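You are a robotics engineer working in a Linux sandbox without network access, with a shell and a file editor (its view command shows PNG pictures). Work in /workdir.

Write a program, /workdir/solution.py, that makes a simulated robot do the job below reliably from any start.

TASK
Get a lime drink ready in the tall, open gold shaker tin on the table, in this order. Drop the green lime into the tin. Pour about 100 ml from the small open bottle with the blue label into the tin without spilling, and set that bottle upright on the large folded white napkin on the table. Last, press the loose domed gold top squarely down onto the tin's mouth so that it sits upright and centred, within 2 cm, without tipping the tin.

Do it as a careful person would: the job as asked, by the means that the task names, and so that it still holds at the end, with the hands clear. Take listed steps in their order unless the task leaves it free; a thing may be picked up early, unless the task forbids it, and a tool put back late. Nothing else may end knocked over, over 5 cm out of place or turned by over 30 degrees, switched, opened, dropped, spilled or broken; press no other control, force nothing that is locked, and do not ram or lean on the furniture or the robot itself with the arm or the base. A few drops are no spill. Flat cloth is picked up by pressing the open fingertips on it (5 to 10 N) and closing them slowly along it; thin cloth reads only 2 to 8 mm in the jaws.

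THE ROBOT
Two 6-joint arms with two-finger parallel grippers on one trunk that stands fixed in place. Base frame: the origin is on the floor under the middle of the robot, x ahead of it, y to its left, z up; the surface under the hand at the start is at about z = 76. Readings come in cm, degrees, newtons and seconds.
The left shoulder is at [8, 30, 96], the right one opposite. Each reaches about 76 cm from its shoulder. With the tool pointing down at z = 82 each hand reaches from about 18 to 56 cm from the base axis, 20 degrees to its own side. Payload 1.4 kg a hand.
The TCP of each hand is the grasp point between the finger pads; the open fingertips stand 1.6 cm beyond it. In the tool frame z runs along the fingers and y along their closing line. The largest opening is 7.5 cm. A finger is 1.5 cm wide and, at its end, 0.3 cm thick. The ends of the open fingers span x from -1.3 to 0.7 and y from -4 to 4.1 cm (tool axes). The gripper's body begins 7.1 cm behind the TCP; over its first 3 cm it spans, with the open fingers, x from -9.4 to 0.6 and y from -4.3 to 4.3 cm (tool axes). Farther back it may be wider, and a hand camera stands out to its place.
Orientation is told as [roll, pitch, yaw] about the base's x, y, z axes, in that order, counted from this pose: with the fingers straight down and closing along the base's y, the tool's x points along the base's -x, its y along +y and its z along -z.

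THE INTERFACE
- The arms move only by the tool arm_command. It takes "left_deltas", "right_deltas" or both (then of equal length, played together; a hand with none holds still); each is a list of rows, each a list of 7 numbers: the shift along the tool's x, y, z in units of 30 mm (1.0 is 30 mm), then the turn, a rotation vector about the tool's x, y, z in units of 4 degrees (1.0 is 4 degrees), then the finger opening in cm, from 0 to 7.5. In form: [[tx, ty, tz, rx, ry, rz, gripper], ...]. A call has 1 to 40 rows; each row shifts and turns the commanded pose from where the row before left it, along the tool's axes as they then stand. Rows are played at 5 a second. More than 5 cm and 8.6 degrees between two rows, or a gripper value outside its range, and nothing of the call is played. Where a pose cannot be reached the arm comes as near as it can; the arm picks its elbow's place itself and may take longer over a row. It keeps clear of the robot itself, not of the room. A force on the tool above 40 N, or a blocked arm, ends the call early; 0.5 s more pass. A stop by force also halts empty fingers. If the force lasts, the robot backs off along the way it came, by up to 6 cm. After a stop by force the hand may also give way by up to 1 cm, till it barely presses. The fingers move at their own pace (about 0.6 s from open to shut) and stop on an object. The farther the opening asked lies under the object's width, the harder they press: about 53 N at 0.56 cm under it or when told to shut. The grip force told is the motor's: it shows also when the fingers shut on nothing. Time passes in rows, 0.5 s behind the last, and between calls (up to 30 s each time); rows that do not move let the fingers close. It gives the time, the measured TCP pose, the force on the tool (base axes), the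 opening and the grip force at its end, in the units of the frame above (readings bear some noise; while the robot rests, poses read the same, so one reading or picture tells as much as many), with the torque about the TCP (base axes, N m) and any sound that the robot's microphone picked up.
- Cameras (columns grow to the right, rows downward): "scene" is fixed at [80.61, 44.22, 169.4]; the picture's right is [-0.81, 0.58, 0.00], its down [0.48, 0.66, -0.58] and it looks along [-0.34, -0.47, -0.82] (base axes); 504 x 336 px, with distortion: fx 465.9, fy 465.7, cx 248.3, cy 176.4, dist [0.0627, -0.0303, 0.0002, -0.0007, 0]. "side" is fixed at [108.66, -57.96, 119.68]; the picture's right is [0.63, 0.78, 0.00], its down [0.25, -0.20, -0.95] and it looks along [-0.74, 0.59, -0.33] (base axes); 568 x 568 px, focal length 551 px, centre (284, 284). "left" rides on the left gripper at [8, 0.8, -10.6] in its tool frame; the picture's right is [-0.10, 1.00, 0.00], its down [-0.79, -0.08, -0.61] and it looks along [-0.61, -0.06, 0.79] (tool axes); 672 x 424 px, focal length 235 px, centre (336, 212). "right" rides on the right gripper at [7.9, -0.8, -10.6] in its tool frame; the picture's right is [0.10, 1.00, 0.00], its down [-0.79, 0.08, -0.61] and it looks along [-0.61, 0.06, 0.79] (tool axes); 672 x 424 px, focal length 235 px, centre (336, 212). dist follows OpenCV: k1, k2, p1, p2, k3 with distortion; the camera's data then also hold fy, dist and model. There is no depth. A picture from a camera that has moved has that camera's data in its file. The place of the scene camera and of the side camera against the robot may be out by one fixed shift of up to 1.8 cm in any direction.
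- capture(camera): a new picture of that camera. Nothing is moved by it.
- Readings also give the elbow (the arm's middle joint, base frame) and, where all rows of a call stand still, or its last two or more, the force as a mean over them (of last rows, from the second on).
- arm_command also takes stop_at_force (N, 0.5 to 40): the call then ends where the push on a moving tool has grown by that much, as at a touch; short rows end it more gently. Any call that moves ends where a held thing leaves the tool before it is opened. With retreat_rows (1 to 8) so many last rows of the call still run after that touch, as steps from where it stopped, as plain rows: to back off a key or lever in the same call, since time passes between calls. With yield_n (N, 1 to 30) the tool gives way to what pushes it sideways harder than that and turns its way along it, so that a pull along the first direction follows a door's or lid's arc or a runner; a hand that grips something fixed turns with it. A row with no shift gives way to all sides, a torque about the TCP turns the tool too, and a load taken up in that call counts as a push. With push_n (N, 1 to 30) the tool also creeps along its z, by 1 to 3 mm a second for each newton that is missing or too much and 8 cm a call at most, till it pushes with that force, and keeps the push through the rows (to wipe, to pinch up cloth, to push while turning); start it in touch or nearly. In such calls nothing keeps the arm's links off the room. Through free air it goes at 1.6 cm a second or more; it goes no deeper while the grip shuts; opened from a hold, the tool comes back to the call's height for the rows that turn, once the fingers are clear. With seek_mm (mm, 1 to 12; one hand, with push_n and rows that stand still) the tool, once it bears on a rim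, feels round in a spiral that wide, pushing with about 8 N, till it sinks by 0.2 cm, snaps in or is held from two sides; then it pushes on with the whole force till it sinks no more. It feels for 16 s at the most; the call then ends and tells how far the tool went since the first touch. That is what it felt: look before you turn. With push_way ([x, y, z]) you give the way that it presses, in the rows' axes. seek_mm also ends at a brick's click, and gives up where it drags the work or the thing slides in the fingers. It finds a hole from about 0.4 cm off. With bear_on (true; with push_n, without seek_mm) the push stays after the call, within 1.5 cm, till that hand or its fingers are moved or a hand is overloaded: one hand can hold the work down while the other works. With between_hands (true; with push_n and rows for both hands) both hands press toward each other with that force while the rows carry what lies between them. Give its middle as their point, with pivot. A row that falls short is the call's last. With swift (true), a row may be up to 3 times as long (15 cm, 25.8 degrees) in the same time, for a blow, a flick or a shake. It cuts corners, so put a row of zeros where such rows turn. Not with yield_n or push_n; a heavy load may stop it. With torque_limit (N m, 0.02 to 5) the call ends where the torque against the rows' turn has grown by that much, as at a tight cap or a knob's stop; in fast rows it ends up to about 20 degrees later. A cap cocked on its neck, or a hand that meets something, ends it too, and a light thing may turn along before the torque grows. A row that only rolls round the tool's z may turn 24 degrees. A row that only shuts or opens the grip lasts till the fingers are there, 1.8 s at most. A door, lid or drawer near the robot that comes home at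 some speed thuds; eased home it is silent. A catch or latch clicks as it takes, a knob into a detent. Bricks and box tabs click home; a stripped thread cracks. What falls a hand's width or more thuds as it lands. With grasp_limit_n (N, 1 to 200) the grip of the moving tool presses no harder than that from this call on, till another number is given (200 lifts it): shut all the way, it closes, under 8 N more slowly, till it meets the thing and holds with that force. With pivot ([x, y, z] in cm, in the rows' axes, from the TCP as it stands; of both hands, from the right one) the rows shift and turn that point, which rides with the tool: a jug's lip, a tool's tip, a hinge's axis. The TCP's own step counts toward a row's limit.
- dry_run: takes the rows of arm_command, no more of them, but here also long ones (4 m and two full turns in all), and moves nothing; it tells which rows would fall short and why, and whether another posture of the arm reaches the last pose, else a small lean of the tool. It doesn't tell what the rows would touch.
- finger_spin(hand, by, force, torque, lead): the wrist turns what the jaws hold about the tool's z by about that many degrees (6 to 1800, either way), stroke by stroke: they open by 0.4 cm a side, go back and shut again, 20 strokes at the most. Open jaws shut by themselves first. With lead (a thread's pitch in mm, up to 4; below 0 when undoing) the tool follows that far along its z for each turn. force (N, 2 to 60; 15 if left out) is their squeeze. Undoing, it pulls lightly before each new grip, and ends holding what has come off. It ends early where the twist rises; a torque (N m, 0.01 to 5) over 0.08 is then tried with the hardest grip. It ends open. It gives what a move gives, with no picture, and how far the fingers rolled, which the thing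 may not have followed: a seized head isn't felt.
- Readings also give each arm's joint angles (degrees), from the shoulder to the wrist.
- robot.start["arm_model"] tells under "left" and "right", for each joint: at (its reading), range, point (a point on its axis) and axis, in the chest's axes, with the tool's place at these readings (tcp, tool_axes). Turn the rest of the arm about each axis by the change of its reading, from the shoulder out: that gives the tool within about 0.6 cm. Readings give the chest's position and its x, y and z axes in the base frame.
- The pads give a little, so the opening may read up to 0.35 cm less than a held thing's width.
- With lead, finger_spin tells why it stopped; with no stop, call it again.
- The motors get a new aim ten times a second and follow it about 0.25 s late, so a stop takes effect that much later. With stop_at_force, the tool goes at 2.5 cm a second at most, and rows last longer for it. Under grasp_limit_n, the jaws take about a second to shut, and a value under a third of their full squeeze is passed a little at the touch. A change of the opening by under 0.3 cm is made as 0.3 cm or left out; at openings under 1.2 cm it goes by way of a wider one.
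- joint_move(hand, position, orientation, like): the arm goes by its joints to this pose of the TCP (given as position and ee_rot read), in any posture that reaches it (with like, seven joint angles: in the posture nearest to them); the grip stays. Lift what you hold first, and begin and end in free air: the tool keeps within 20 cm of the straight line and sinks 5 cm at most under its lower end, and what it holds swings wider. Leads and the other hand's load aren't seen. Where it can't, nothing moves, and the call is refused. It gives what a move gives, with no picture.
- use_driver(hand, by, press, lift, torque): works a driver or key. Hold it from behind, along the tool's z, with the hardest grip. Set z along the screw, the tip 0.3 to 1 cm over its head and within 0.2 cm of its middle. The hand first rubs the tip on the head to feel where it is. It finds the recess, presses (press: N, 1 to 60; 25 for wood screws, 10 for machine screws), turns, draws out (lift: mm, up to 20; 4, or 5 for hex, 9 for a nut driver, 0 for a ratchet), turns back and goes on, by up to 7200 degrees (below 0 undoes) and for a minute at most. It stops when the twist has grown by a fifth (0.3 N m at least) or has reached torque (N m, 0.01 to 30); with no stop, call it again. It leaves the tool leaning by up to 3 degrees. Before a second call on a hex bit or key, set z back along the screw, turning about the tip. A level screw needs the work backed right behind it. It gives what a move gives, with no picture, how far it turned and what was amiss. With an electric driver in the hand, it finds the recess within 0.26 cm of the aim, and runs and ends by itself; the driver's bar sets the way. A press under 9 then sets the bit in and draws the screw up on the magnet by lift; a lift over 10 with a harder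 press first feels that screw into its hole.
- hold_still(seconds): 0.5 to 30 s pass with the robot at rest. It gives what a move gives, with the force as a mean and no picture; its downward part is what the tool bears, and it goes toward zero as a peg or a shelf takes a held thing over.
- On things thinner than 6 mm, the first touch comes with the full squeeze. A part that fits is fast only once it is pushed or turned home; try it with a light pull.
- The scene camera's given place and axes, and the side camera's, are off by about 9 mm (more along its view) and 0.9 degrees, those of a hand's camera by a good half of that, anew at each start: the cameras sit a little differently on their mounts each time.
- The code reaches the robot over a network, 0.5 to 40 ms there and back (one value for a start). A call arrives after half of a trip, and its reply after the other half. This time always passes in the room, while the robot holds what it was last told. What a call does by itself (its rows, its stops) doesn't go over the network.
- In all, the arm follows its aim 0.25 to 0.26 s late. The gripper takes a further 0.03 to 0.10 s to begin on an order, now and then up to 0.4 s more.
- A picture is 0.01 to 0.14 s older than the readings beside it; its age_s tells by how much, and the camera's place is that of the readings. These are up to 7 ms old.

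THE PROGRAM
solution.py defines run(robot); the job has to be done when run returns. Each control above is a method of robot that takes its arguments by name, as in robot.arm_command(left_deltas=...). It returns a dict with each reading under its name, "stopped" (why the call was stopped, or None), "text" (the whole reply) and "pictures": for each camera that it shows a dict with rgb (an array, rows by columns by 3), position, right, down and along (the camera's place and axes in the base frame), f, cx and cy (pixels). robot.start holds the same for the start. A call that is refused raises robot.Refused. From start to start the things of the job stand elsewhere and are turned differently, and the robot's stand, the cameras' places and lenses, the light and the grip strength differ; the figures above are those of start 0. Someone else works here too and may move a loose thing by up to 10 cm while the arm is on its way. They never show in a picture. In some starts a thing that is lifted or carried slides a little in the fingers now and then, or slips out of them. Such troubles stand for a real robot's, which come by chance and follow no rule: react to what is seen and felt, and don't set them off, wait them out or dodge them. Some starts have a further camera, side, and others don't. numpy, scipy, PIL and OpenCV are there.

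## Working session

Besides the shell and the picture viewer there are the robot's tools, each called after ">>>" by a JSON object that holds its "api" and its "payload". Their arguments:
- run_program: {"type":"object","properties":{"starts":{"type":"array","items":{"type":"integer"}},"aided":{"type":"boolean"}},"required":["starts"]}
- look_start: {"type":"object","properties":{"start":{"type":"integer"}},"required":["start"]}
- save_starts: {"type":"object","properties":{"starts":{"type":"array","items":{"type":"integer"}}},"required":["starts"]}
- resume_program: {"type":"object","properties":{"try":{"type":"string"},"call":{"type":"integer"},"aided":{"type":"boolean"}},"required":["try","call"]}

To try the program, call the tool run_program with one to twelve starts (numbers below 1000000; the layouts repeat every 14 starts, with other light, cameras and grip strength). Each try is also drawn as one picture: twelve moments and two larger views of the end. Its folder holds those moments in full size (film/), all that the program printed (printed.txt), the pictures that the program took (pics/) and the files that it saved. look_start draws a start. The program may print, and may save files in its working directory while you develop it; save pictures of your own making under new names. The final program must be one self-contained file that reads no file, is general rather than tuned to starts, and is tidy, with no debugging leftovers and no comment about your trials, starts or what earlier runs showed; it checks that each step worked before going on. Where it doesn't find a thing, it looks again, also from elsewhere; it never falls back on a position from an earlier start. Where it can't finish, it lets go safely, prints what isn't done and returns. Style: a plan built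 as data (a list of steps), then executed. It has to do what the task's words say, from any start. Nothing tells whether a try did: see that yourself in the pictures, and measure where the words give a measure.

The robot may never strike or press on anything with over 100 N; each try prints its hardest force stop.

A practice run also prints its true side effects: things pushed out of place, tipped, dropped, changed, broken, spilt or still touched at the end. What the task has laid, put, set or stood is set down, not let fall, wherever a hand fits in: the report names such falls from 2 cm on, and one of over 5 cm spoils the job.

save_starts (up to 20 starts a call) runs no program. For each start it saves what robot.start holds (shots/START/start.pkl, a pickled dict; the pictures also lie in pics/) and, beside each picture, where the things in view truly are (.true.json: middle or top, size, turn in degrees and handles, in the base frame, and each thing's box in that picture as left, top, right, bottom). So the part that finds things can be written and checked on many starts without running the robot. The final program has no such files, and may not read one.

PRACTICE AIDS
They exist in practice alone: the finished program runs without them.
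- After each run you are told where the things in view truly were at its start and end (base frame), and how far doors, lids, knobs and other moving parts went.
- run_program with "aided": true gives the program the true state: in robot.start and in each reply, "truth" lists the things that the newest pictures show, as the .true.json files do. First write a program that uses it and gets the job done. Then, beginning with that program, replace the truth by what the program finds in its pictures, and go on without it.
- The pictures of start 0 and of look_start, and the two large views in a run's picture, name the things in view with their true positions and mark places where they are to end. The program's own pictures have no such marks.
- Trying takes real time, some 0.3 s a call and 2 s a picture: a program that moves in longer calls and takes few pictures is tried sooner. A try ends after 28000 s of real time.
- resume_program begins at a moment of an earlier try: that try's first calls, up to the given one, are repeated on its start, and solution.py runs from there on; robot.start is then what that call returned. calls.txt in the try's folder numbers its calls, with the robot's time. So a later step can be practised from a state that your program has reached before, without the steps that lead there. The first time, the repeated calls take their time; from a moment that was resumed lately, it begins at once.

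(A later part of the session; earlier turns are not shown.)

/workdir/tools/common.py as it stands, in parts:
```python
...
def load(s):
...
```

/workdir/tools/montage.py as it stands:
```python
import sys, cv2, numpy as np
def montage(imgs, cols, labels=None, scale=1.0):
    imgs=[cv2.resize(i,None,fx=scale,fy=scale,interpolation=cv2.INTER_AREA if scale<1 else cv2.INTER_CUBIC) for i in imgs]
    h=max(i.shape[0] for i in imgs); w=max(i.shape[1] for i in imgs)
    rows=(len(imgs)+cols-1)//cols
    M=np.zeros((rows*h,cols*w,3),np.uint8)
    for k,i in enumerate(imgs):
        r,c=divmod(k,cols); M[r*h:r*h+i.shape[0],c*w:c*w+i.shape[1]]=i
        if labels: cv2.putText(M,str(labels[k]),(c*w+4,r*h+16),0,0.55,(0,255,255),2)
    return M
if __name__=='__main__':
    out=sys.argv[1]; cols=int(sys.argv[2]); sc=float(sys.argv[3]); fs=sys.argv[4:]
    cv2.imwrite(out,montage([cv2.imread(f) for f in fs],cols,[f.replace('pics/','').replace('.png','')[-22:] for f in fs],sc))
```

```bash
cd /workdir; ls -R runs/002_start0 | head -60; cut -c1-400 runs/002_start0/printed.txt; head -5 runs/002_start0/calls.txt
```

```text
runs/002_start0:
calls.txt
film
film.png
pics
printed.txt
solution.py

runs/002_start0/film:
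00_0s.png
01_5s.png
02_5s.png
03_10s.png
04_15s.png
05_15s.png
06_21s.png
07_21s.png
08_26s.png
09_31s.png
10_31s.png
11_31s.png

runs/002_start0/pics:
000_left.json
000_left.png
000_right.json
000_right.png
000_scene.json
000_scene.png
000_side.json
000_side.png
047_right.json
047_right.png
['Refused', 'start']
[{'name': 'lime', 'centre': [51.0, 6.4, 78.3], 'size': [5.9, 4.8, 4.6], 'yaw': 76.0, 'tilt': 0, 'foot_top_z': [76.0, 80.6]}, {'name': 'cocktail shaker', 'centre': [62.5, 4.5, 83.1], 'size': [8.4, 8.2, 14.2], 'yaw': 108.0, 'tilt': 0, 'foot_top_z': [76.0, 90.2]}, {'name': 'soda water bottle', 'centre': [48.7, -12.5, 84.1], 'size': [5.4, 5.4, 16.2], 'yaw': 171.0, 'tilt': 0, 'foot_top_z': [76.0, 92.2]
0.9422664642333984 time_s: 1.4
left_position: [39.5, 29.67, 100.53]
left_ee_rot: [-0.3, -0.1, -0.7]
left_ft_force: [-5.7, -0.9, -3.1]
left_wrist_torque: [0.07, -0.02, 0.0]
left_grip_width: 7.49
left_finger_force: 0.1
left_joint angles: [0.4, 24.7, 0.0, 68.5, 86.6, 89.7, -0.3]
left_elbow: [19.0, 29.92, 119.99]
right_position: [39.6, -30.21, 100.65]
right_ee_rot: [0.0, 0.0, 0.0]
right_ft_force: [-6.9, 0.4, -4.4]
right_wrist_torque: [0.02, -0.03, 0.01]
right_grip_width: 7.49
right_finger_force: 0.1
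right_joint angles: [-0.4, 25.2, 0.0, 67.6, 87.2, 90.0, -0.3]
right_elbow: [19.19, -30.1, 119.9]
left joints allow a turn about the tool's z of: [120.0, -120.0]
right joints allow a turn about the tool's z of: [120.0, -120.0]
chest position: [-0.01, 0.0, 96.0]
chest axes: [[1.0, 0.0, 0.0], [0.0, 1.0, 0.0], [0.0, 0.0, 1.0]]
dict_keys(['stopped', 'text', 'time_s', 'left_position', 'left_ee_rot', 'left_ft_force', 'left_wrist_torque', 'left_grip_width', 'left_finger_force', 'left_joint angles', 'left_elbow', 'right_position', 'right_ee_rot', 'right_ft_force', 'right_wrist_torque', 'right_grip_width', 'right_finger_force', 'right_joint angles', 'right_elbow', "left joints allow a turn about the tool's z of", "right joint
time_s: 3.0
left_position: [39.5, 29.69, 100.55]
left_ee_rot: [-0.3, -0.2, -0.7]
left_ft_force: [-3.0, -0.4, -2.3]
left_mean force: [-3.57, -0.4, -2.39]
left_wrist_torque: [-0.01, -0.05, 0.02]
left_grip_width: 7.49
left_finger_force: 0.0
left_joint angles: [0.4, 24.7, 0.0, 68.5, 86.6, 89.7, -0.3]
left_elbow: [19.0, 29.92, 119.99]
right_position: [39.62, -30.21, 100.66]
right_ee_rot: [0.0, -0.1, 0.0]
right_ft_force: [-3.3, -0.1, -2.4]
right_mean force: [-4.05, -0.21, -2.36]
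right_wrist_torque: [0.01, -0.01, -0.01]
right_grip_width: 7.49
right_finger_force: 0.1
right_joint angles: [-0.3, 25.2, 0.0, 67.6, 87.1, 90.0, -0.3]
right_elbow: [19.19, -30.1, 119.9]
chest position: [-0.01, 0.0, 96.0]
chest axes: [[1.0, 0.0, 0.0], [0.0, 1.0, 0.0], [0.0, 0.0, 1.0]]
time_s: 3.7
left_position: [39.51, 29.69, 100.55]
left_ee_rot: [-0.3, -0.2, -0.7]
left_ft_force: [-4.4, 0.1, -1.5]
left_mean force: [-2.7, -0.32, -2.05]
left_wrist_torque: [0.02, -0.03, 0.05]
left_grip_width: 7.49
left_finger_force: 0.0
left_joint angles: [0.4, 24.7, 0.0, 68.5, 86.6, 89.7, -0.3]
left_elbow: [19.0, 29.92, 119.99]
right_position: [39.62, -30.21, 100.67]
right_ee_rot: [0.0, -0.1, 0.0]
right_ft_force: [-3.8, 0.2, -1.3]
right_mean force: [-4.23, -0.16, -2.13]
right_wrist_torque: [-0.01, -0.02, -0.01]
right_grip_width: 7.49
right_finger_force: 0.1
right_joint angles: [-0.3, 25.2, 0.0, 67.6, 87.1, 90.0, -0.3]
right_elbow: [19.19, -30.1, 119.9]
right joints allow a turn about the tool's z of: [120.0, -120.0]
chest position: [-0.01, 0.0, 96.0]
chest axes: [[1.0, 0.0, 0.0], [0.0, 1.0, 0.0], [0.0, 0.0, 1.0]]
[39.62, -30.21, 100.67]
5.2 [39.7, -30.21, 100.45] [0.0, -0.2, -0.1] [1.5, 0.4, 1.5]
5.9 [39.69, -30.23, 100.04] [0.0, 0.0, -0.1] [1.5, 0.4, 1.1]
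6.6 [39.69, -30.18, 99.64] [0.0, 0.2, 0.0] [3.1, 0.3, 2.3]
7.3 [39.74, -30.19, 99.36] [0.0, 0.1, 0.0] [1.3, -0.1, 0.7]
8.1 [39.69, -30.16, 98.94] [0.0, 0.3, 0.0] [3.2, 0.0, 1.0]
8.8 [39.71, -30.15, 98.68] [0.0, 0.3, 0.0] [2.9, 0.7, 2.3]
9.5 [39.63, -30.14, 98.69] [0.0, 0.5, 0.0] [0.6, 0.6, -0.7]
10.3 [39.61, -30.1, 98.94] [0.0, 0.5, 0.1] [0.9, -1.0, -0.8]
11.0 [39.62, -30.14, 99.28] [0.0, 0.4, 0.1] [-2.6, 0.0, -1.4]
11.8 [39.66, -30.18, 99.69] [0.0, 0.2, 0.0] [-1.3, -0.9, -1.3]
12.6 [39.61, -30.2, 99.97] [0.0, 0.3, 0.0] [-3.1, 0.1, -1.3]
13.3 [39.51, -30.17, 100.35] [0.0, 0.3, 0.0] [-2.6, 0.4, -1.8]
14.0 [39.53, -29.95, 100.34] [0.0, 0.3, 0.1] [-7.0, -0.7, -3.9]
14.8 [39.54, -29.68, 100.35] [0.0, 0.3, 0.2] [-2.1, -0.4, -1.1]
15.5 [39.58, -29.37, 100.42] [0.1, 0.1, 0.1] [-2.7, -1.4, -2.0]
16.2 [39.59, -29.05, 100.4] [0.1, 0.1, 0.1] [-2.6, -0.3, -1.7]
17.0 [39.57, -28.83, 100.41] [0.1, 0.1, 0.1] [-1.0, 0.0, -0.9]
17.7 [39.56, -28.51, 100.41] [0.1, 0.1, 0.2] [-2.9, -0.9, -1.1]
18.4 [39.56, -28.63, 100.4] [0.1, 0.1, 0.0] [-5.8, 0.0, -2.6]
19.1 [39.57, -28.89, 100.42] [0.1, 0.1, 0.0] [0.5, 0.6, -0.5]
19.9 [39.6, -29.2, 100.41] [0.1, 0.1, -0.1] [-2.0, 0.6, -1.4]
20.6 [39.56, -29.51, 100.43] [0.0, 0.2, -0.1] [-1.0, 0.1, -1.2]
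21.3 [39.57, -29.74, 100.43] [0.0, 0.1, -0.1] [-0.1, 0.6, 0.6]
22.1 [39.56, -30.04, 100.42] [0.0, 0.1, -0.1] [0.5, 0.4, 0.5]
22.9 [39.56, -30.03, 100.43] [0.0, 0.1, -0.2] [5.0, 0.1, 2.3]
23.6 [39.56, -30.09, 100.42] [0.0, 0.1, -0.4] [-1.2, 0.9, -0.4]
24.4 [39.56, -30.09, 100.42] [0.0, 0.2, -0.5] [-2.2, 0.1, -0.3]
25.1 [39.56, -30.07, 100.42] [0.0, 0.1, -1.1] [-2.4, -0.5, -1.2]
25.8 [39.59, -30.19, 100.42] [0.0, 0.1, -1.7] [-3.3, 0.5, -1.4]
26.6 [39.59, -30.19, 100.42] [0.0, 0.1, -1.7] [-2.5, 0.0, -2.3]
27.3 [39.59, -30.19, 100.42] [0.0, 0.1, -1.7] [-3.9, -0.2, -2.0]
28.0 [39.57, -30.19, 100.48] [0.0, 0.1, -1.6] [-3.5, 1.0, -3.5]
28.8 [39.62, -30.2, 100.53] [0.0, 0.0, -1.3] [-8.4, -0.4, -4.4]
29.5 [39.63, -30.2, 100.54] [0.0, -0.1, -1.0] [-2.3, -0.5, -2.7]
30.3 [39.65, -30.23, 100.48] [0.0, -0.1, -0.8] [1.7, 0.1, 1.0]
31.1 [39.66, -30.22, 100.49] [0.0, -0.1, -0.3] [2.0, 0.7, 0.8]
0.7193448543548584 dict_keys(['stopped', 'text', 'taken', 'truth', 'pictures']) taken ['right']
{'stopped': None, 'text': 'right hand would fall short: row 1 (row 1: joint 4 at its end (1 is at the shoulder); short by 58.9 cm and 0.0 degrees; no clear posture reaches the last pose from here)', 'right hand would fall short': 'row 1 (row 1: joint 4 at its end (1 is at the shoulder); short by 58.9 cm and 0.0 degrees; no clear posture reaches the last pose from here)', 'truth': [{'name': 'lime',
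{'stopped': None, 'text': 'right hand would fall short: row 1 (row 1: joint 4 at its end (1 is at the shoulder); short by 4.9 cm and 0.0 degrees; no clear posture reaches the last pose from here; it does with the tool turned by [11.0, -11.0, 0.0] degrees about the base axes)', 'right hand would fall short': 'row 1 (row 1: joint 4 at its end (1 is at the shoulder); short by 4.9 cm and 0.0 degrees; 
1 1.4 s arm_command
2 3.0 s hold_still
3 3.7 s arm_command
4 4.4 s arm_command
5 5.2 s arm_command
```

```bash
mkdir -p /workdir/dev; cd /workdir; cat > dev/lib0.py <<'E'
import numpy as np, cv2, pickle, time
from scipy.spatial.transform import Rotation as Rot
np.set_printoptions(precision=2, suppress=True, linewidth=160)
DOWN=np.diag([-1.,1.,-1.])
UP=np.array([0,0,1.])
def rv(v): return cv2.Rodrigues(np.asarray(v,float))[0]
def lg(R): return Rot.from_matrix(R).as_rotvec()
def rx(a): return rv([np.radians(a),0,0])
def ry(a): return rv([0,np.radians(a),0])
def rz(a): return rv([0,0,np.radians(a)])
def aim(az,dip,roll=0): return rz(az)@ry(dip-90)@DOWN@rz(roll)
def read_pose(r,h): return Rot.from_euler('xyz',r[h+'_ee_rot'],degrees=True).as_matrix()@DOWN, np.array(r[h+'_position'],float)
class Kin:
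    def __init__(s,start,h):
        m=start['arm_model'][h]; idx=[0,1,3,4,5,6]
        c=np.array(start['chest position'])
        s.at=np.array(m['at'])[idx]; s.rng=np.array(m['range'])[idx]
        s.pt=np.array(m['point'])[idx]+c; s.ax=np.array(m['axis'])[idx]; s.ax/=np.linalg.norm(s.ax,axis=1)[:,None]
        U,_,V=np.linalg.svd(np.array(m['tool_axes']).T); s.R0=U@V; s.p0=np.array(m['tcp'])+c
        s.sg=np.sign(s.ax[0,2])
    def chain(s,q):
        R=np.eye(3); t=np.zeros(3); A=[]; P=[]
        for a,p,d in zip(s.ax,s.pt,np.radians(q-s.at)):
            A.append(R@a); P.append(R@p+t)
            Q=rv(a*d); t=t+R@(p-Q@p); R=R@Q
        return R@s.R0,R@s.p0+t,np.array(A),np.array(P)
    def fk(s,q): return s.chain(np.asarray(q,float))[:2]
    def ik(s,R,p):
        W=p-16.6*R[:,2]-4.42*R[:,0]; B=s.pt[0]
        a=np.arctan2(W[1]-B[1],W[0]-B[0]); e=np.array([np.cos(a),np.sin(a),0]); n=np.array([-e[1],e[0],0])
        z=R[:,2]; b=np.arcsin(z@n); d=(z-(z@n)*n)/np.cos(b)
        v=W-7.4*d-np.array([B[0],B[1],s.pt[1,2]])-2*e
        r,hh=v@e,v[2]; L1,L2=26.4,25.23
        c=(r*r+hh*hh-L1*L1-L2*L2)/(2*L1*L2)
        if abs(c)>1: return None
        bend=np.arccos(c); j2=np.arctan2(r,hh)-np.arctan2(L2*np.sin(bend),L1+L2*np.cos(bend))
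        j2=np.degrees(j2); j3=np.degrees(bend)+13.76
        j4=(np.degrees(np.arctan2(d@e,d[2]))-j2-j3+180)%360-180
        x0=np.cross(n,d); y0=np.cross(z,x0); ro=np.degrees(np.arctan2(R[:,0]@y0,R[:,0]@x0))
        return np.array([s.sg*np.degrees(a),j2,j3,j4,90-s.sg*np.degrees(b),s.sg*ro])
    def margin(s,q): return -99 if q is None else min((q-s.rng[:,0]).min(),(s.rng[:,1]-q).min(),q[2]-25)
def joints(r,h): return np.array(r[h+'_joint angles'])[[0,1,3,4,5,6]]
class Bot:
    def __init__(s,robot):
        s.robot=robot; s.r=robot.start; s.K={h:Kin(robot.start,h) for h in('left','right')} if 'arm_model' in robot.start else pickle.loads(KINS)
        s.cmd={h:read_pose(s.r,h) for h in s.K}; s.grip={h:7.5 for h in s.K}; s.log=[]
    def rows(s,h,poses,step=3.,turn=6.):
        out=[]; R,p=s.cmd[h]
        for R1,p1 in poses:
            w=lg(R.T@R1); n=int(max(1,np.ceil(np.linalg.norm(p1-p)/step),np.ceil(np.degrees(np.linalg.norm(w))/turn)))
            for k in range(n):
                out.append([*(R.T@(p1-p)/(n-k)/3),*(np.degrees(w)/n/4),s.grip[h]])
                p=p+(p1-p)/(n-k); R=R@rv(w/n)
        s.cmd[h]=(R,p); return [[float(x) for x in r] for r in out]
    def go(s,paths,step=3.,turn=6.,**kw):
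        rows={h:s.rows(h,p,step,turn) for h,p in paths.items()}; n=max(map(len,rows.values()))
        for h in rows: rows[h]+=[[0]*6+[s.grip[h]]]*(n-len(rows[h]))
        for i in range(0,n,40):
            s.r=s.robot.arm_command(**{h+'_deltas':r[i:i+40] for h,r in rows.items()},**kw)
            if s.r['stopped']:
                print('stopped',s.r['stopped'])
                for h in rows: s.cmd[h]=read_pose(s.r,h)
                break
        return s.r
    def jpath(s,h,q1):
        q0=s.K[h].ik(*s.cmd[h]); n=int(np.ceil(np.abs(q1-q0).max()/4))+1
        return [s.K[h].fk(q0+(q1-q0)*t) for t in np.linspace(0,1,n+1)[1:]]
    def settle(s,h,R,p,n=2,**kw):
        for _ in range(n):
            Rm,pm=read_pose(s.r,h); Rc,pc=s.cmd[h]
            s.go({h:[(R@Rm.T@Rc,pc+p-pm)]},**kw)
    def snap(s,cam,tag=''):
        c=s.robot.capture(camera=cam); p=dict(c['pictures'][cam])
        s.log.append(dict(cam=cam,tag=tag,pic=p,truth=c.get('truth'),r={k:v for k,v in s.r.items() if k not in('pictures','text')}))
        return p
    def truth(s,n):
        return [t for t in s.r['truth'] if t['name']==n][0]
    def save(s):
        pickle.dump(dict(start={k:v for k,v in s.robot.start.items()},log=s.log),open('log.pkl','wb'))
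E
python3 - <<'E'
import sys; sys.path[:0]=['/workdir/dev','/workdir/tools']
from lib0 import *; from common import load
d,T,B=load(0)
for h in('left','right'):
    K=Kin(d,h); print(K.fk(joints(d,h))[1],read_pose(d,h)[1], lg(K.R0.T@read_pose(d,h)[0])*57.3)
    rng=np.random.default_rng(0); E=[]
    for i in range(100):
        q=np.array([rng.uniform(-50,50),rng.uniform(-10,70),rng.uniform(30,140),rng.uniform(-80,80),rng.uniform(20,160),rng.uniform(-100,100)])
        R,p=K.fk(q); q2=K.ik(R,p); E.append(q2-q if q2 is not None else np.zeros(6))
    print(np.median(np.abs(E),0))
    for q in ([20,0,80,85,90,0],[25,-15,90,80,90,0]):
        R,p=K.fk(q); print(q,p,p+R@[8,0,-10.6],R[:,2])
E
```

```text
[39.76 29.71 88.48] [39.76 29.69 88.47] [-0.01  0.04  0.04]
[0.03 0.05 0.07 0.07 0.01 0.02]
[20, 0, 80, 85, 90, 0] [ 31.42  20.75 108.22] [ 21.58  24.33 116.38] [ 0.24 -0.09 -0.97]
[25, -15, 90, 80, 90, 0] [ 27.25  20.1  110.  ] [ 16.62  25.05 116.23] [ 0.38 -0.18 -0.91]
[ 39.65 -30.2   88.44] [ 39.66 -30.17  88.42] [ 0.04 -0.01  0.  ]
[0.02 0.04 0.06 0.05 0.01 0.01]
[20, 0, 80, 85, 90, 0] [ 31.41 -20.75 108.21] [ 21.57 -24.33 116.38] [ 0.24  0.09 -0.97]
[25, -15, 90, 80, 90, 0] [ 27.24 -20.09 110.  ] [ 16.61 -25.05 116.22] [ 0.38  0.18 -0.91]
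```

```bash
cd /workdir; cat > dev/exp1.py <<'E'
def run(robot):
    b=Bot(robot); rng=np.random.default_rng(1)
    b.snap('left','start'); b.snap('right','start')
    b.go({h:[(b.cmd[h][0],b.cmd[h][1]+[0,0,11.5])] for h in b.K})
    home=np.array([20,0,80,85,90,0.])
    b.go({h:b.jpath(h,home) for h in b.K})
    for c in('left','right','scene'): b.snap(c,'survey')
    tin=np.array(b.truth('cocktail shaker')['centre']); top=np.array(b.truth('shaker top')['centre']); lime=np.array(b.truth('lime')['centre'])
    tgt=(tin*2+top+lime)/4
    for h in b.K:
        n=0
        while n<12:
            q=np.array([rng.uniform(-5,55),rng.uniform(-40,60),rng.uniform(40,150),rng.uniform(-80,84),rng.uniform(45,135),rng.uniform(-70,70)])
            R,p=b.K[h].fk(q); c=p+R@[8,0,-10.6]; v=tgt-c; dist=np.linalg.norm(v)
            if v@(R@[-0.37,0,0.93])/dist<0.95 or dist>50 or dist<22: continue
            sg=1 if h=='left' else -1
            ok=True
            for R1,p1 in b.jpath(h,q):
                c1=p1+R1@[8,0,-10.6]
                if p1[2]<98 or c1[2]<98 or p1[0]>58 or sg*p1[1]<-3: ok=False
            if not ok: continue
            b.go({h:b.jpath(h,q)}); b.go({h:[b.cmd[h]]}); b.snap(h,'calib'); n+=1
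        b.go({h:b.jpath(h,home)})
    b.save()
E
cat dev/lib0.py dev/exp1.py > solution.py
```

```text
(no output)
```

>>> {"api": "run_program", "payload": {"starts": [4,8,10,7], "aided": true}}

```text
start 4: the program ran to its end; ended at 121 s after 81 calls; force stops 0; side effects: none; picture: runs/003_start4/film.png
truly, at the start (base frame, cm): lime middle [47.3, 15.7, 78.3], turned -131.0 degrees; cocktail shaker middle [48.0, -4.9, 83.1], turned -146.0 degrees; soda water bottle middle [44.0, -20.9, 84.1], turned 54.0 degrees; folded napkin middle [77.0, -18.6, 76.3], turned -161.0 degrees; shaker top middle [60.0, 10.7, 80.6], turned -174.0 degrees; dip dish middle [72.0, -41.0, 78.0], turned -90.0 degrees; record brush middle [74.0, 25.0, 77.1], turned -98.0 degrees; coaster middle [74.0, 39.0, 76.3], turned -80.0 degrees; middle table drawer middle [61.3, -5.0, 63.9], slid to 0.0 (shut 0.0, open 33.0); coaster middle [74.0, 51.0, 76.3], turned -90.0 degrees; tumbler middle [73.0, -56.0, 80.6], turned -90.0 degrees
truly, at the end (base frame, cm): lime middle [47.3, 15.7, 78.3], turned -131.0 degrees; cocktail shaker middle [48.0, -4.9, 83.1], turned -146.0 degrees; soda water bottle middle [44.0, -20.9, 84.1], turned 54.0 degrees; folded napkin middle [77.0, -18.6, 76.3], turned -161.0 degrees; shaker top middle [60.0, 10.7, 80.6], turned -174.0 degrees
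truly, parts that move: middle table drawer slides from 0 (shut) to 330 (open) mm: 0 at the start, 0 to 0 on the way, 0 at the end

start 8: the program ran to its end; ended at 120 s after 81 calls; force stops 0; side effects: none; picture: runs/003_start8/film.png
truly, at the start (base frame, cm): lime middle [42.8, 4.9, 78.3], turned 28.0 degrees; cocktail shaker middle [52.0, 5.0, 83.1], turned -90.0 degrees; soda water bottle middle [42.1, -16.6, 84.1], turned 48.0 degrees; folded napkin middle [70.5, -3.1, 76.3], turned -164.0 degrees; shaker top middle [53.4, 26.3, 80.6], turned -127.0 degrees; dip dish middle [67.0, -31.0, 78.0], turned -90.0 degrees; record brush middle [69.0, 35.0, 77.1], turned -98.0 degrees; tumbler middle [68.0, -46.0, 80.6], turned -90.0 degrees; coaster middle [69.0, 49.0, 76.3], turned -80.0 degrees; wine glass middle [81.0, -41.0, 86.2], turned -90.0 degrees; coaster middle [69.0, 61.0, 76.3], turned -90.0 degrees
truly, at the end (base frame, cm): lime middle [42.8, 4.9, 78.3], turned 28.0 degrees; cocktail shaker middle [52.0, 5.0, 83.1], turned -90.0 degrees; soda water bottle middle [42.1, -16.6, 84.1], turned 48.0 degrees; folded napkin middle [70.5, -3.1, 76.3], turned -164.0 degrees; shaker top middle [53.4, 26.3, 80.6], turned -127.0 degrees
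truly, parts that move: middle table drawer slides from 0 (shut) to 330 (open) mm: 0 at the start, 0 to 0 on the way, 0 at the end

start 10: the program ran to its end; ended at 123 s after 81 calls; force stops 0; side effects: none; picture: runs/003_start10/film.png
truly, at the start (base frame, cm): lime middle [42.8, 10.6, 78.3], turned 100.0 degrees; cocktail shaker middle [46.1, -9.0, 83.1], turned 79.0 degrees; soda water bottle middle [46.1, -24.6, 84.1], turned 159.0 degrees; folded napkin middle [68.6, -16.6, 76.3], turned -133.0 degrees; shaker top middle [57.7, 7.8, 80.6], turned -123.0 degrees; record brush middle [69.0, 25.0, 77.1], turned -98.0 degrees; coaster middle [69.0, 39.0, 76.3], turned -80.0 degrees; coaster middle [69.0, 51.0, 76.3], turned -90.0 degrees; dip dish middle [67.0, -41.0, 78.0], turned -90.0 degrees; middle table drawer middle [56.3, -5.0, 63.9], slid to 0.0 (shut 0.0, open 33.0)
truly, at the end (base frame, cm): lime middle [42.8, 10.6, 78.3], turned 100.0 degrees; cocktail shaker middle [46.1, -9.0, 83.1], turned 79.0 degrees; soda water bottle middle [46.1, -24.6, 84.1], turned 159.0 degrees; folded napkin middle [68.6, -16.6, 76.3], turned -133.0 degrees; shaker top middle [57.7, 7.8, 80.6], turned -123.0 degrees
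truly, parts that move: middle table drawer slides from 0 (shut) to 330 (open) mm: 0 at the start, 0 to 0 on the way, 0 at the end

start 7: the program ran to its end; ended at 118 s after 81 calls; force stops 0; side effects: none; picture: runs/003_start7/film.png
truly, at the start (base frame, cm): lime middle [50.9, 13.1, 78.3], turned -98.0 degrees; cocktail shaker middle [44.9, 0.5, 83.1], turned -84.0 degrees; soda water bottle middle [51.2, -24.8, 84.1], turned 70.0 degrees; folded napkin middle [70.4, -10.9, 76.3], turned 62.0 degrees; shaker top middle [65.3, 8.6, 80.6], turned -88.0 degrees; dip dish middle [67.0, -36.0, 78.0], turned -90.0 degrees; record brush middle [69.0, 30.0, 77.1], turned -98.0 degrees; coaster middle [69.0, 44.0, 76.3], turned -80.0 degrees; tumbler middle [68.0, -51.0, 80.6], turned -90.0 degrees; coaster middle [69.0, 56.0, 76.3], turned -90.0 degrees; wine glass middle [81.0, -46.0, 86.2], turned -90.0 degrees; foil capsule middle [81.9, -17.9, 97.9], turned 90.0 degrees
truly, at the end (base frame, cm): lime middle [50.9, 13.1, 78.3], turned -98.0 degrees; cocktail shaker middle [44.9, 0.5, 83.1], turned -84.0 degrees; soda water bottle middle [51.2, -24.8, 84.1], turned 70.0 degrees; folded napkin middle [70.4, -10.9, 76.3], turned 62.0 degrees; shaker top middle [65.3, 8.6, 80.6], turned -88.0 degrees
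truly, parts that move: middle table drawer slides from 0 (shut) to 330 (open) mm: 0 at the start, 0 to 0 on the way, 0 at the end
```

```bash
cd /workdir; ls runs/003_start4; cat runs/003_start4/printed.txt; python3 - <<'E'
import sys,pickle; sys.path[:0]=['/workdir/dev','/workdir/tools']
from montage import *
L=pickle.load(open('runs/003_start4/log.pkl','rb'))['log']
print([(l['cam'],l['tag']) for l in L]); print(L[5]['truth'][0])
sel=[2,3,5,6,7,8,17,18,19]
cv2.imwrite('out/m1.png',montage([L[i]['pic']['rgb'][:,:,::-1] for i in sel],3,[(i,L[i]['cam']) for i in sel],0.75))
E
```

```text
calls.txt
film
film.png
log.pkl
pics
printed.txt
solution.py
[('left', 'start'), ('right', 'start'), ('left', 'survey'), ('right', 'survey'), ('scene', 'survey'), ('left', 'calib'), ('left', 'calib'), ('left', 'calib'), ('left', 'calib'), ('left', 'calib'), ('left', 'calib'), ('left', 'calib'), ('left', 'calib'), ('left', 'calib'), ('left', 'calib'), ('left', 'calib'), ('left', 'calib'), ('right', 'calib'), ('right', 'calib'), ('right', 'calib'), ('right', 'calib'), ('right', 'calib'), ('right', 'calib'), ('right', 'calib'), ('right', 'calib'), ('right', 'calib'), ('right', 'calib'), ('right', 'calib'), ('right', 'calib')]
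{'name': 'lime', 'centre': [47.3, 15.7, 78.3], 'size': [5.9, 4.8, 4.6], 'yaw': -131.0, 'tilt': 0, 'foot_top_z': [76.0, 80.6]}
```

View /workdir/out/m1.png

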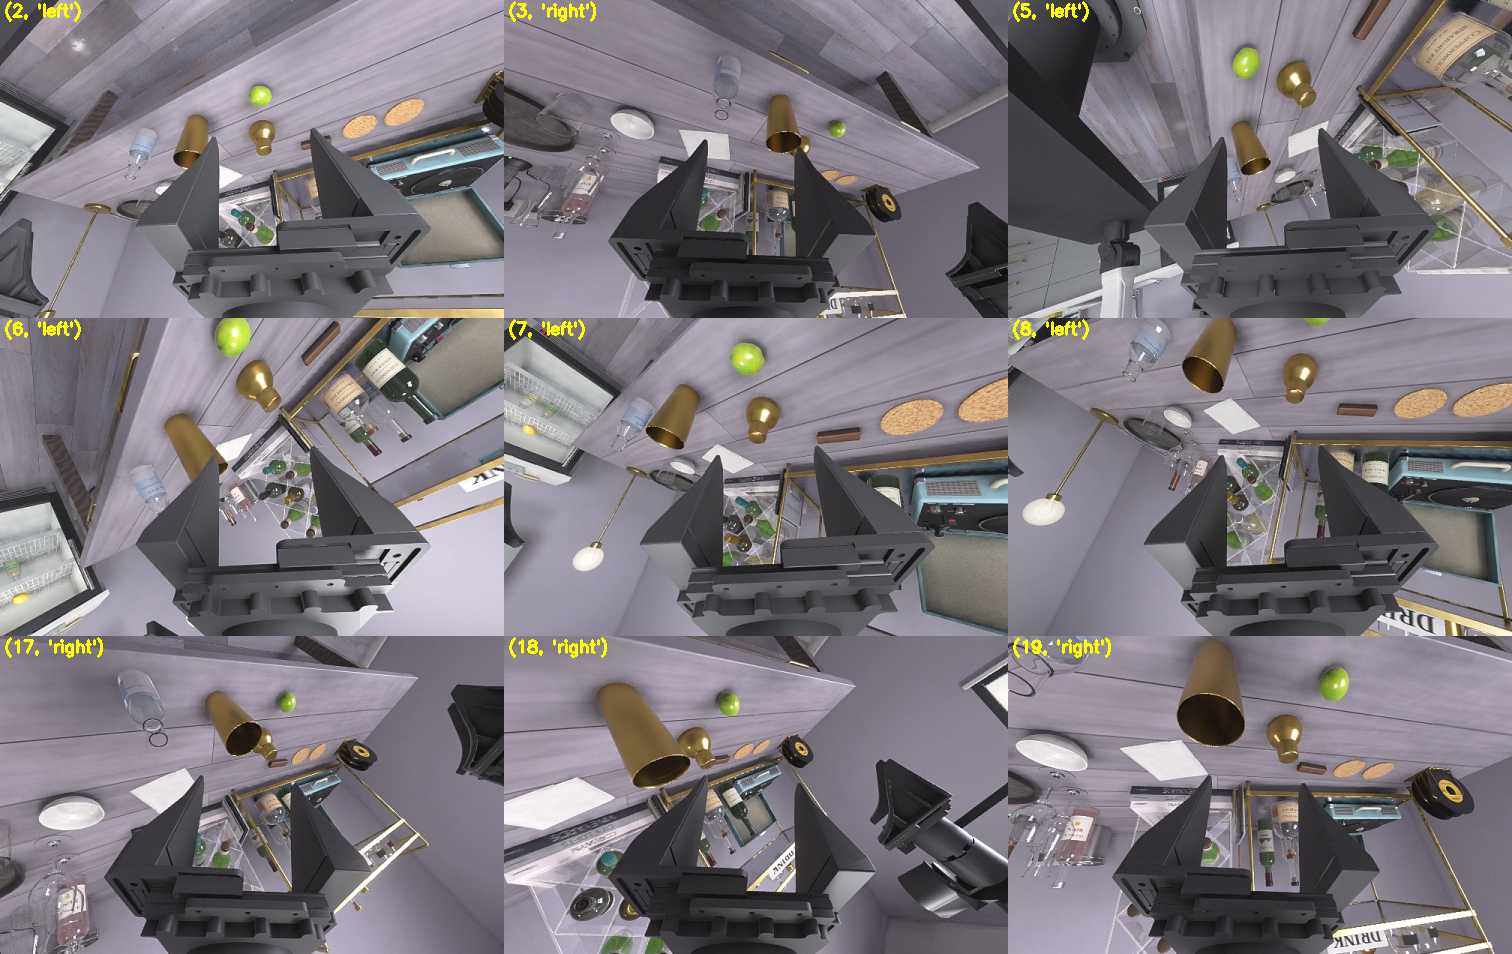

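```bash
cd /workdir; cat > dev/vis0.py <<'E'
from lib0 import *
from scipy.optimize import least_squares
from scipy.ndimage import map_coordinates
TH=np.linspace(0,2*np.pi,64,endpoint=False)
def rings(prof): return np.concatenate([np.c_[r*np.cos(TH),r*np.sin(TH),np.full(len(TH),z)] for r,z in prof])
def ellipsoid(a,b,c):
    t=np.linspace(0.05,np.pi-0.05,25); P=rings(zip(np.sin(t),np.cos(t))); return P*[a,b,c]+[0,0,c]
def box(a,h): return np.array([[x*a,y*a,z] for x in(-1,1) for y in(-1,1) for z in(0,h)],float)
PROF={'tin':[[(2.9,0),(3.1,0.25),(4.15,14.0),(4.2,14.1),(4.15,14.2)]],
 'top':[[(4.0,0),(4.0,0.9)],[(4.25,0.9),(4.3,1.2),(4.2,2.2),(3.9,3.3),(3.3,4.5),(2.7,5.3),(2.1,5.8)],[(2.2,5.8),(2.2,8.6),(2.0,8.95),(1.2,9.2),(0.1,9.3)]],
 'bottle':[[(2.5,0),(2.7,0.3),(2.7,9.5),(2.5,10.5),(1.35,12.9)],[(1.3,12.9),(1.3,16.2)]]}
SHAPE={k:[rings(p) for p in v] for k,v in PROF.items()}
SHAPE['lime']=[ellipsoid(2.95,2.4,2.3)]; SHAPE['napkin']=[box(8.3,0.6)]
NAME={'tin':'cocktail shaker','top':'shaker top','lime':'lime','napkin':'folded napkin','bottle':'soda water bottle'}
def cam_pose(p):
    U,_,V=np.linalg.svd(np.array([p['right'],p['down'],p['along']]).T); return U@V,np.array(p['position'],float)
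def project(p,Q):
    x=Q[:,0]/Q[:,2]; y=Q[:,1]/Q[:,2]
    if 'dist' in p:
        k1,k2,p1,p2,k3=p['dist']; r2=x*x+y*y; f=1+k1*r2+k2*r2*r2+k3*r2**3
        x,y=x*f+2*p1*x*y+p2*(r2+2*x*x), y*f+p1*(r2+2*y*y)+2*p2*x*y
    return np.c_[p['cx']-0.5+p['f']*x,p['cy']-0.5+p.get('fy',p['f'])*y]
def outline(p,parts,R,t,step=3.):
    """R,t: object->camera. returns object points, pixels, normals, polygons"""
    polys=[];res=[]
    for P in parts:
        Q=P@R.T+t
        if Q[:,2].min()<1.5: return None
        uv=project(p,Q); i=cv2.convexHull(uv.astype(np.float32),returnPoints=False)[:,0]; j=np.roll(i,-1)
        d=uv[j]-uv[i]; L=np.linalg.norm(d,axis=1)+1e-9; cs=np.r_[0,np.cumsum(L)]
        s=np.arange(0,cs[-1],max(step,cs[-1]/150)); k=np.searchsorted(cs,s,'right')-1; f=(s-cs[k])/L[k]
        f=f*Q[i[k],2]/(f*Q[i[k],2]+(1-f)*Q[j[k],2])
        X=P[i[k]]*(1-f[:,None])+P[j[k]]*f[:,None]; n=np.c_[d[k,1],-d[k,0]]/L[k,None]
        u=project(p,X@R.T+t)
        if ((u-uv[i].mean(0))*n).sum()<0: n=-n
        polys.append(uv[i].astype(np.float32)); res.append((X,u,n))
    out=[]
    for a,(X,u,n) in enumerate(res):
        keep=np.ones(len(u),bool)
        for b_,poly in enumerate(polys):
            if b_!=a: keep&=~inside(poly,u+n*1.0,0.5)
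        out.append((X[keep],u[keep],n[keep]))
    return (*[np.concatenate(x) for x in zip(*out)],polys)
def inside(poly,u,m=0.):
    d=np.roll(poly,-1,0)-poly; n=np.c_[d[:,1],-d[:,0]]; L=np.linalg.norm(n,axis=1); ok=L>1e-6; n=n[ok]/L[ok,None]; poly=poly[ok]
    if ((poly-poly.mean(0))*n).sum()<0: n=-n
    return (u@n.T-(poly*n).sum(1)).max(1)<m
def channels(rgb):
    f=cv2.GaussianBlur(rgb.astype(np.float32),(0,0),0.7); R,G,B=f[...,0],f[...,1],f[...,2]; S=R+G+B+30
    gold=np.clip(((R+G)/2-B)/S/0.12,0,1); gr=np.clip((G-R)/S/0.03+0.5,0,1)
    return {'tin':gold*(1-gr),'top':gold*(1-gr),'lime':gold*gr,'napkin':G/120,'f':f}
def edges(ch,u,n,reach):
    s=np.arange(-reach-2,reach+2.01,0.5); pts=u[:,None]+n[:,None]*s[None,:,None]
    v=map_coordinates(ch,[pts[...,1],pts[...,0]],order=1,cval=np.nan)
    g=v[:,:-4]-v[:,4:]; ss=s[2:-2]; g=np.nan_to_num(g)
    k=np.clip((g*np.exp(-0.5*(ss/reach)**2)).argmax(1),1,len(ss)-2); a=np.arange(len(u))
    y0,y1,y2=g[a,k-1],g[a,k],g[a,k+1]; off=np.clip(0.5*(y0-y2)/np.minimum(y0-2*y1+y2,-1e-6),-1,1)
    return ss[k]+0.5*off,y1
def refine(f,u,n):
    s=np.arange(-3,3.01,0.25); pts=u[:,None]+n[:,None]*s[None,:,None]
    v=np.stack([map_coordinates(f[...,c],[pts[...,1],pts[...,0]],order=1,mode='nearest') for c in range(3)],-1)
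    d=v[:,2:5].mean(1)-v[:,-5:-2].mean(1); a=((v-v[:,-5:-2].mean(1)[:,None])*d[:,None]).sum(2)/((d*d).sum(1)[:,None]+1e-6)
    return np.clip(a[:,4:-4],0,1).sum(1)*0.25-2.125, np.linalg.norm(d,axis=1)
def grip_mask(rgb):
    m=np.zeros(rgb.shape[:2],np.uint8)
    for poly in([(278,180),(292,190),(292,330),(160,330),(165,280),(230,235)],[(392,175),(415,170),(470,235),(575,290),(575,340),(380,340)],[(160,290),(570,290),(570,424),(160,424)]):
        cv2.fillPoly(m,[np.array(poly)],1)
    return m>0
def world_objs(truth):
    o={}
    for k,nm in NAME.items():
        for t in truth:
            if t['name']==nm: o[k]=(rz(t['yaw']),np.array([*t['centre'][:2],76.]))
    return o
def correspond(p,ch,objs,Rc,pc,reach,kinds=('tin','top','lime','napkin')):
    ol={k:outline(p,SHAPE[k],Rc.T@R,Rc.T@(t-pc)) for k,(R,t) in objs.items()}; out=[]
    gm=grip_mask(p['rgb']) if p['rgb'].shape[0]==424 else np.zeros(p['rgb'].shape[:2],bool); H,W=gm.shape
    for k in kinds:
        if k not in ol or ol[k] is None: continue
        X,u,n,_=ol[k]; ok=(u[:,0]>3)&(u[:,0]<W-4)&(u[:,1]>3)&(u[:,1]<H-4)
        ok[ok]&=~gm[u[ok,1].astype(int),u[ok,0].astype(int)]
        for k2,o in ol.items():
            if k2 not in(k,'napkin') and o is not None:
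                for poly in o[3]: ok&=~inside(poly,u,2.5)
        X,u,n=X[ok],u[ok],n[ok]
        if len(u)<5: continue
        d,g=edges(ch[k],u,n,reach); ok=g>(0.25 if k!='napkin' else 0.1); u=u+n*d[:,None]
        if reach<=4:
            d,c=refine(ch['f'],u,n); u=u+n*d[:,None]; ok&=c>20
        out.append((k,X[ok],u[ok],n[ok]))
    return out
def fit_cam(p,objs):
    ch=channels(p['rgb']); R0,p0=cam_pose(p); x=np.zeros(6)
    best=None
    for reach in(25,25,16,10,6,4,3,3):
        Rc,pc=R0@rv(x[:3]),p0+x[3:]; C=correspond(p,ch,objs,Rc,pc,reach,('tin','top','lime') if reach>10 else('tin','top','lime','napkin'))
        if not C: return None
        X=np.concatenate([X@objs[k][0].T+objs[k][1] for k,X,_,_ in C]); u=np.concatenate([c[2] for c in C]); n=np.concatenate([c[3] for c in C])
        def res(x): return np.r_[((project(p,(X-p0-x[3:])@(R0@rv(x[:3])))-u)*n).sum(1),x[:3]*5,x[3:]*(3 if reach>10 else 0.2)]
        s=least_squares(res,x,loss='cauchy',f_scale=max(0.5,reach/5)); x=s.x
    return R0@rv(x[:3]),p0+x[3:],C,s.fun[:-6]
def draw(p,objs,Rc,pc,sc=1):
    im=cv2.resize(p['rgb'][:,:,::-1].copy(),None,fx=sc,fy=sc,interpolation=cv2.INTER_CUBIC)
    for k,(R,t) in objs.items():
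        o=outline(p,SHAPE[k],Rc.T@R,Rc.T@(t-pc),2.)
        if o is not None:
            for u in o[1]: cv2.circle(im,tuple(np.round((u+0.5)*sc-0.5).astype(int).tolist()),0 if sc<3 else 1,(0,0,255),-1)
    return im
E
cat > dev/t1.py <<'E'
import sys; sys.path[:0]=['/workdir/dev','/workdir/tools']
from vis0 import *; from montage import montage
out={}
for s in (4,8,10,7):
    D=pickle.load(open(f'runs/003_start{s}/log.pkl','rb')); L=D['log']; objs=world_objs(D['start']['truth']); ims=[]
    for i,l in enumerate(L):
        if l['cam']=='scene': continue
        f=fit_cam(l['pic'],objs)
        if f is None: continue
        Rc,pc,C,r=f; R0,p0=cam_pose(l['pic']); Rt,pt=read_pose(l['r'],l['cam'])
        dR=Rc@R0.T; tcp=pc+dR@(pt-p0)
        if s==4: print(i,l['cam'],joints(l['r'],l['cam']).round(0),'rot(tool)',np.degrees(Rt.T@lg(dR)).round(1),'tcp',(tcp-pt).round(1),[c[0][:2]+str(len(c[1])) for c in C],np.median(abs(r)).round(2))
        out[s,i]=(Rc,pc,C,r)
        if s==4 and i in(0,7,17,19): ims.append(draw(l['pic'],objs,Rc,pc,2)[:480,200:1100])
    if s==4: cv2.imwrite('out/m1.png',montage(ims,2))
pickle.dump(out,open('out/cams.pkl','wb'))
E
python3 dev/t1.py
```

```text
0 left [ 0. 27. 93. 60. 90. -0.] rot(tool) [-0.4 -1.9  1.8] tcp [ 0.9 -0.9 -0.3] ['ti72', 'li39', 'na65'] 0.46
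1 right [-0. 27. 93. 61. 90. -0.] rot(tool) [  4.1  -6.4 -28.2] tcp [12.4  2.8  0.3] ['ti52', 'na2'] 0.7
2 left [20.  0. 80. 85. 90. -0.] rot(tool) [-1.8 -1.9  1. ] tcp [-0.3 -1.5  0.6] ['ti42', 'to48', 'li31', 'na24'] 0.32
3 right [19.  1. 80. 84. 90. -1.] rot(tool) [-1.5 -4.   0.5] tcp [-1.   0.4  0.7] ['ti56', 'to2', 'li24', 'na50'] 0.31
5 left [  8.   1.  90.  66.  74. -66.] rot(tool) [-1.4  0.3  1.7] tcp [-0.7 -0.5  0.5] ['ti57', 'to65', 'li41', 'na41'] 0.37
6 left [ 44. -16. 128.  26. 117. -14.] rot(tool) [-1.2 -1.1  0.8] tcp [-0.7 -1.   0.6] ['ti73', 'to70', 'li43', 'na34'] 0.37
7 left [ -4.  23.  66.  76.  63. -25.] rot(tool) [-1.2 -0.4  2. ] tcp [ 0.1 -0.7  0.7] ['ti77', 'to62', 'li46', 'na47'] 0.4
8 left [13.  8. 67. 73. 74.  8.] rot(tool) [-0.4 -1.5  1.7] tcp [ 0.1 -0.4  1. ] ['ti82', 'to66', 'li12', 'na63'] 0.41
9 left [ -2. -31. 129.  38.  59.  12.] rot(tool) [-0.5 -1.5  2.1] tcp [-0.3 -0.5  1.2] ['ti90', 'to62', 'li46', 'na39'] 0.41
10 left [ 40. -13. 104.  71.  98.  51.] rot(tool) [ 0.9 -2.1  1.4] tcp [ 0.3 -0.7  0.7] ['ti64', 'to46', 'li29', 'na23'] 0.31
11 left [  8. -13. 107.  62.  78.   3.] rot(tool) [-0.8 -1.6  1.8] tcp [ 0.1 -0.7  0.8] ['ti77', 'to53', 'li35', 'na20'] 0.35
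12 left [ 33. -36. 129.  52.  94. -66.] rot(tool) [-2.4  0.4  1.1] tcp [-1.3 -0.5 -0. ] ['ti44', 'to65', 'li40', 'na49'] 0.44
13 left [  2. -11. 115.  63.  62. -33.] rot(tool) [-1.6 -0.6  2.3] tcp [-0.4 -0.5  0.7] ['ti67', 'to26', 'li38', 'na31'] 0.33
14 left [26.  4. 72. 69. 80. 55.] rot(tool) [ 0.8 -1.6  1.7] tcp [ 0.3 -0.4  1.2] ['ti84', 'to56', 'li38', 'na68'] 0.41
15 left [ 51.  15.  56.  79. 115. -42.] rot(tool) [-2.  -0.6  0.5] tcp [-1.4 -0.8  0.1] ['ti70', 'to49', 'li6', 'na66'] 0.38
16 left [ 29.  -6. 102.  64.  82.   6.] rot(tool) [-1.4 -2.   1.7] tcp [-0.4 -1.2  0.6] ['ti65', 'to21', 'li38', 'na38'] 0.37
17 right [ 7. 11. 72. 80. 61.  9.] rot(tool) [-2.  -3.4 -1.8] tcp [-1.   0.1  1.1] ['ti67', 'to29', 'li27', 'na58'] 0.45
18 right [ 26.  -4. 115.  28.  59.  21.] rot(tool) [-2.  -3.1 -2.6] tcp [-1.5  0.1  1.1] ['ti124', 'to48', 'li32', 'na105'] 0.44
19 right [38. 37. 46. 75. 99. 31.] rot(tool) [-2.8 -2.7  0.9] tcp [-1.1  0.9  0.7] ['ti110', 'to65', 'li45', 'na94'] 0.47
20 right [ 53.  -2.  85.  65. 112.  65.] rot(tool) [-3.4 -0.8  1.2] tcp [-1.8  1.7  1. ] ['ti86', 'to54', 'li36', 'na53'] 0.46
21 right [ 44. -10. 119.  29.  97. -66.] rot(tool) [ 3.  -2.  -0.1] tcp [-1.2  0.1  1.1] ['ti101', 'to29', 'li27'] 0.38
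22 right [ 25. -11. 114.  32.  61.  51.] rot(tool) [-2.9 -1.3 -1.8] tcp [-1.4  0.7  2. ] ['ti97', 'to51', 'li30', 'na45'] 0.39
23 right [10. 16. 77. 62. 65. 24.] rot(tool) [-2.8 -2.9 -1.6] tcp [-1.1  0.2  1.3] ['ti89', 'to38', 'li30', 'na68'] 0.48
24 right [ 50. -26. 133.  26.  93.  -8.] rot(tool) [-0.3 -4.2 -0.7] tcp [-1.8  0.3  0.4] ['ti75', 'to42', 'li28', 'na31'] 0.31
25 right [ 10. -17. 128.  33.  52.  44.] rot(tool) [-3.1 -1.8 -2.7] tcp [-1.4  0.3  1.5] ['ti63', 'to38', 'li27'] 0.28
26 right [ 16. -23. 138.  13.  68.   8.] rot(tool) [-1.7 -4.9 -1.9] tcp [-2.  -0.1  0.5] ['ti87', 'to28', 'li34', 'na62'] 0.39
27 right [ 40.  30.  60.  82.  90. -22.] rot(tool) [ 0.1 -5.   0.6] tcp [-1.2  0.1  0.3] ['ti86', 'to4', 'li27', 'na99'] 0.58
28 right [23.  8. 99. 52. 57. -6.] rot(tool) [-0.9 -3.7 -2.9] tcp [-1.2  0.   0.7] ['ti102', 'to13', 'li27', 'na59'] 0.38
```

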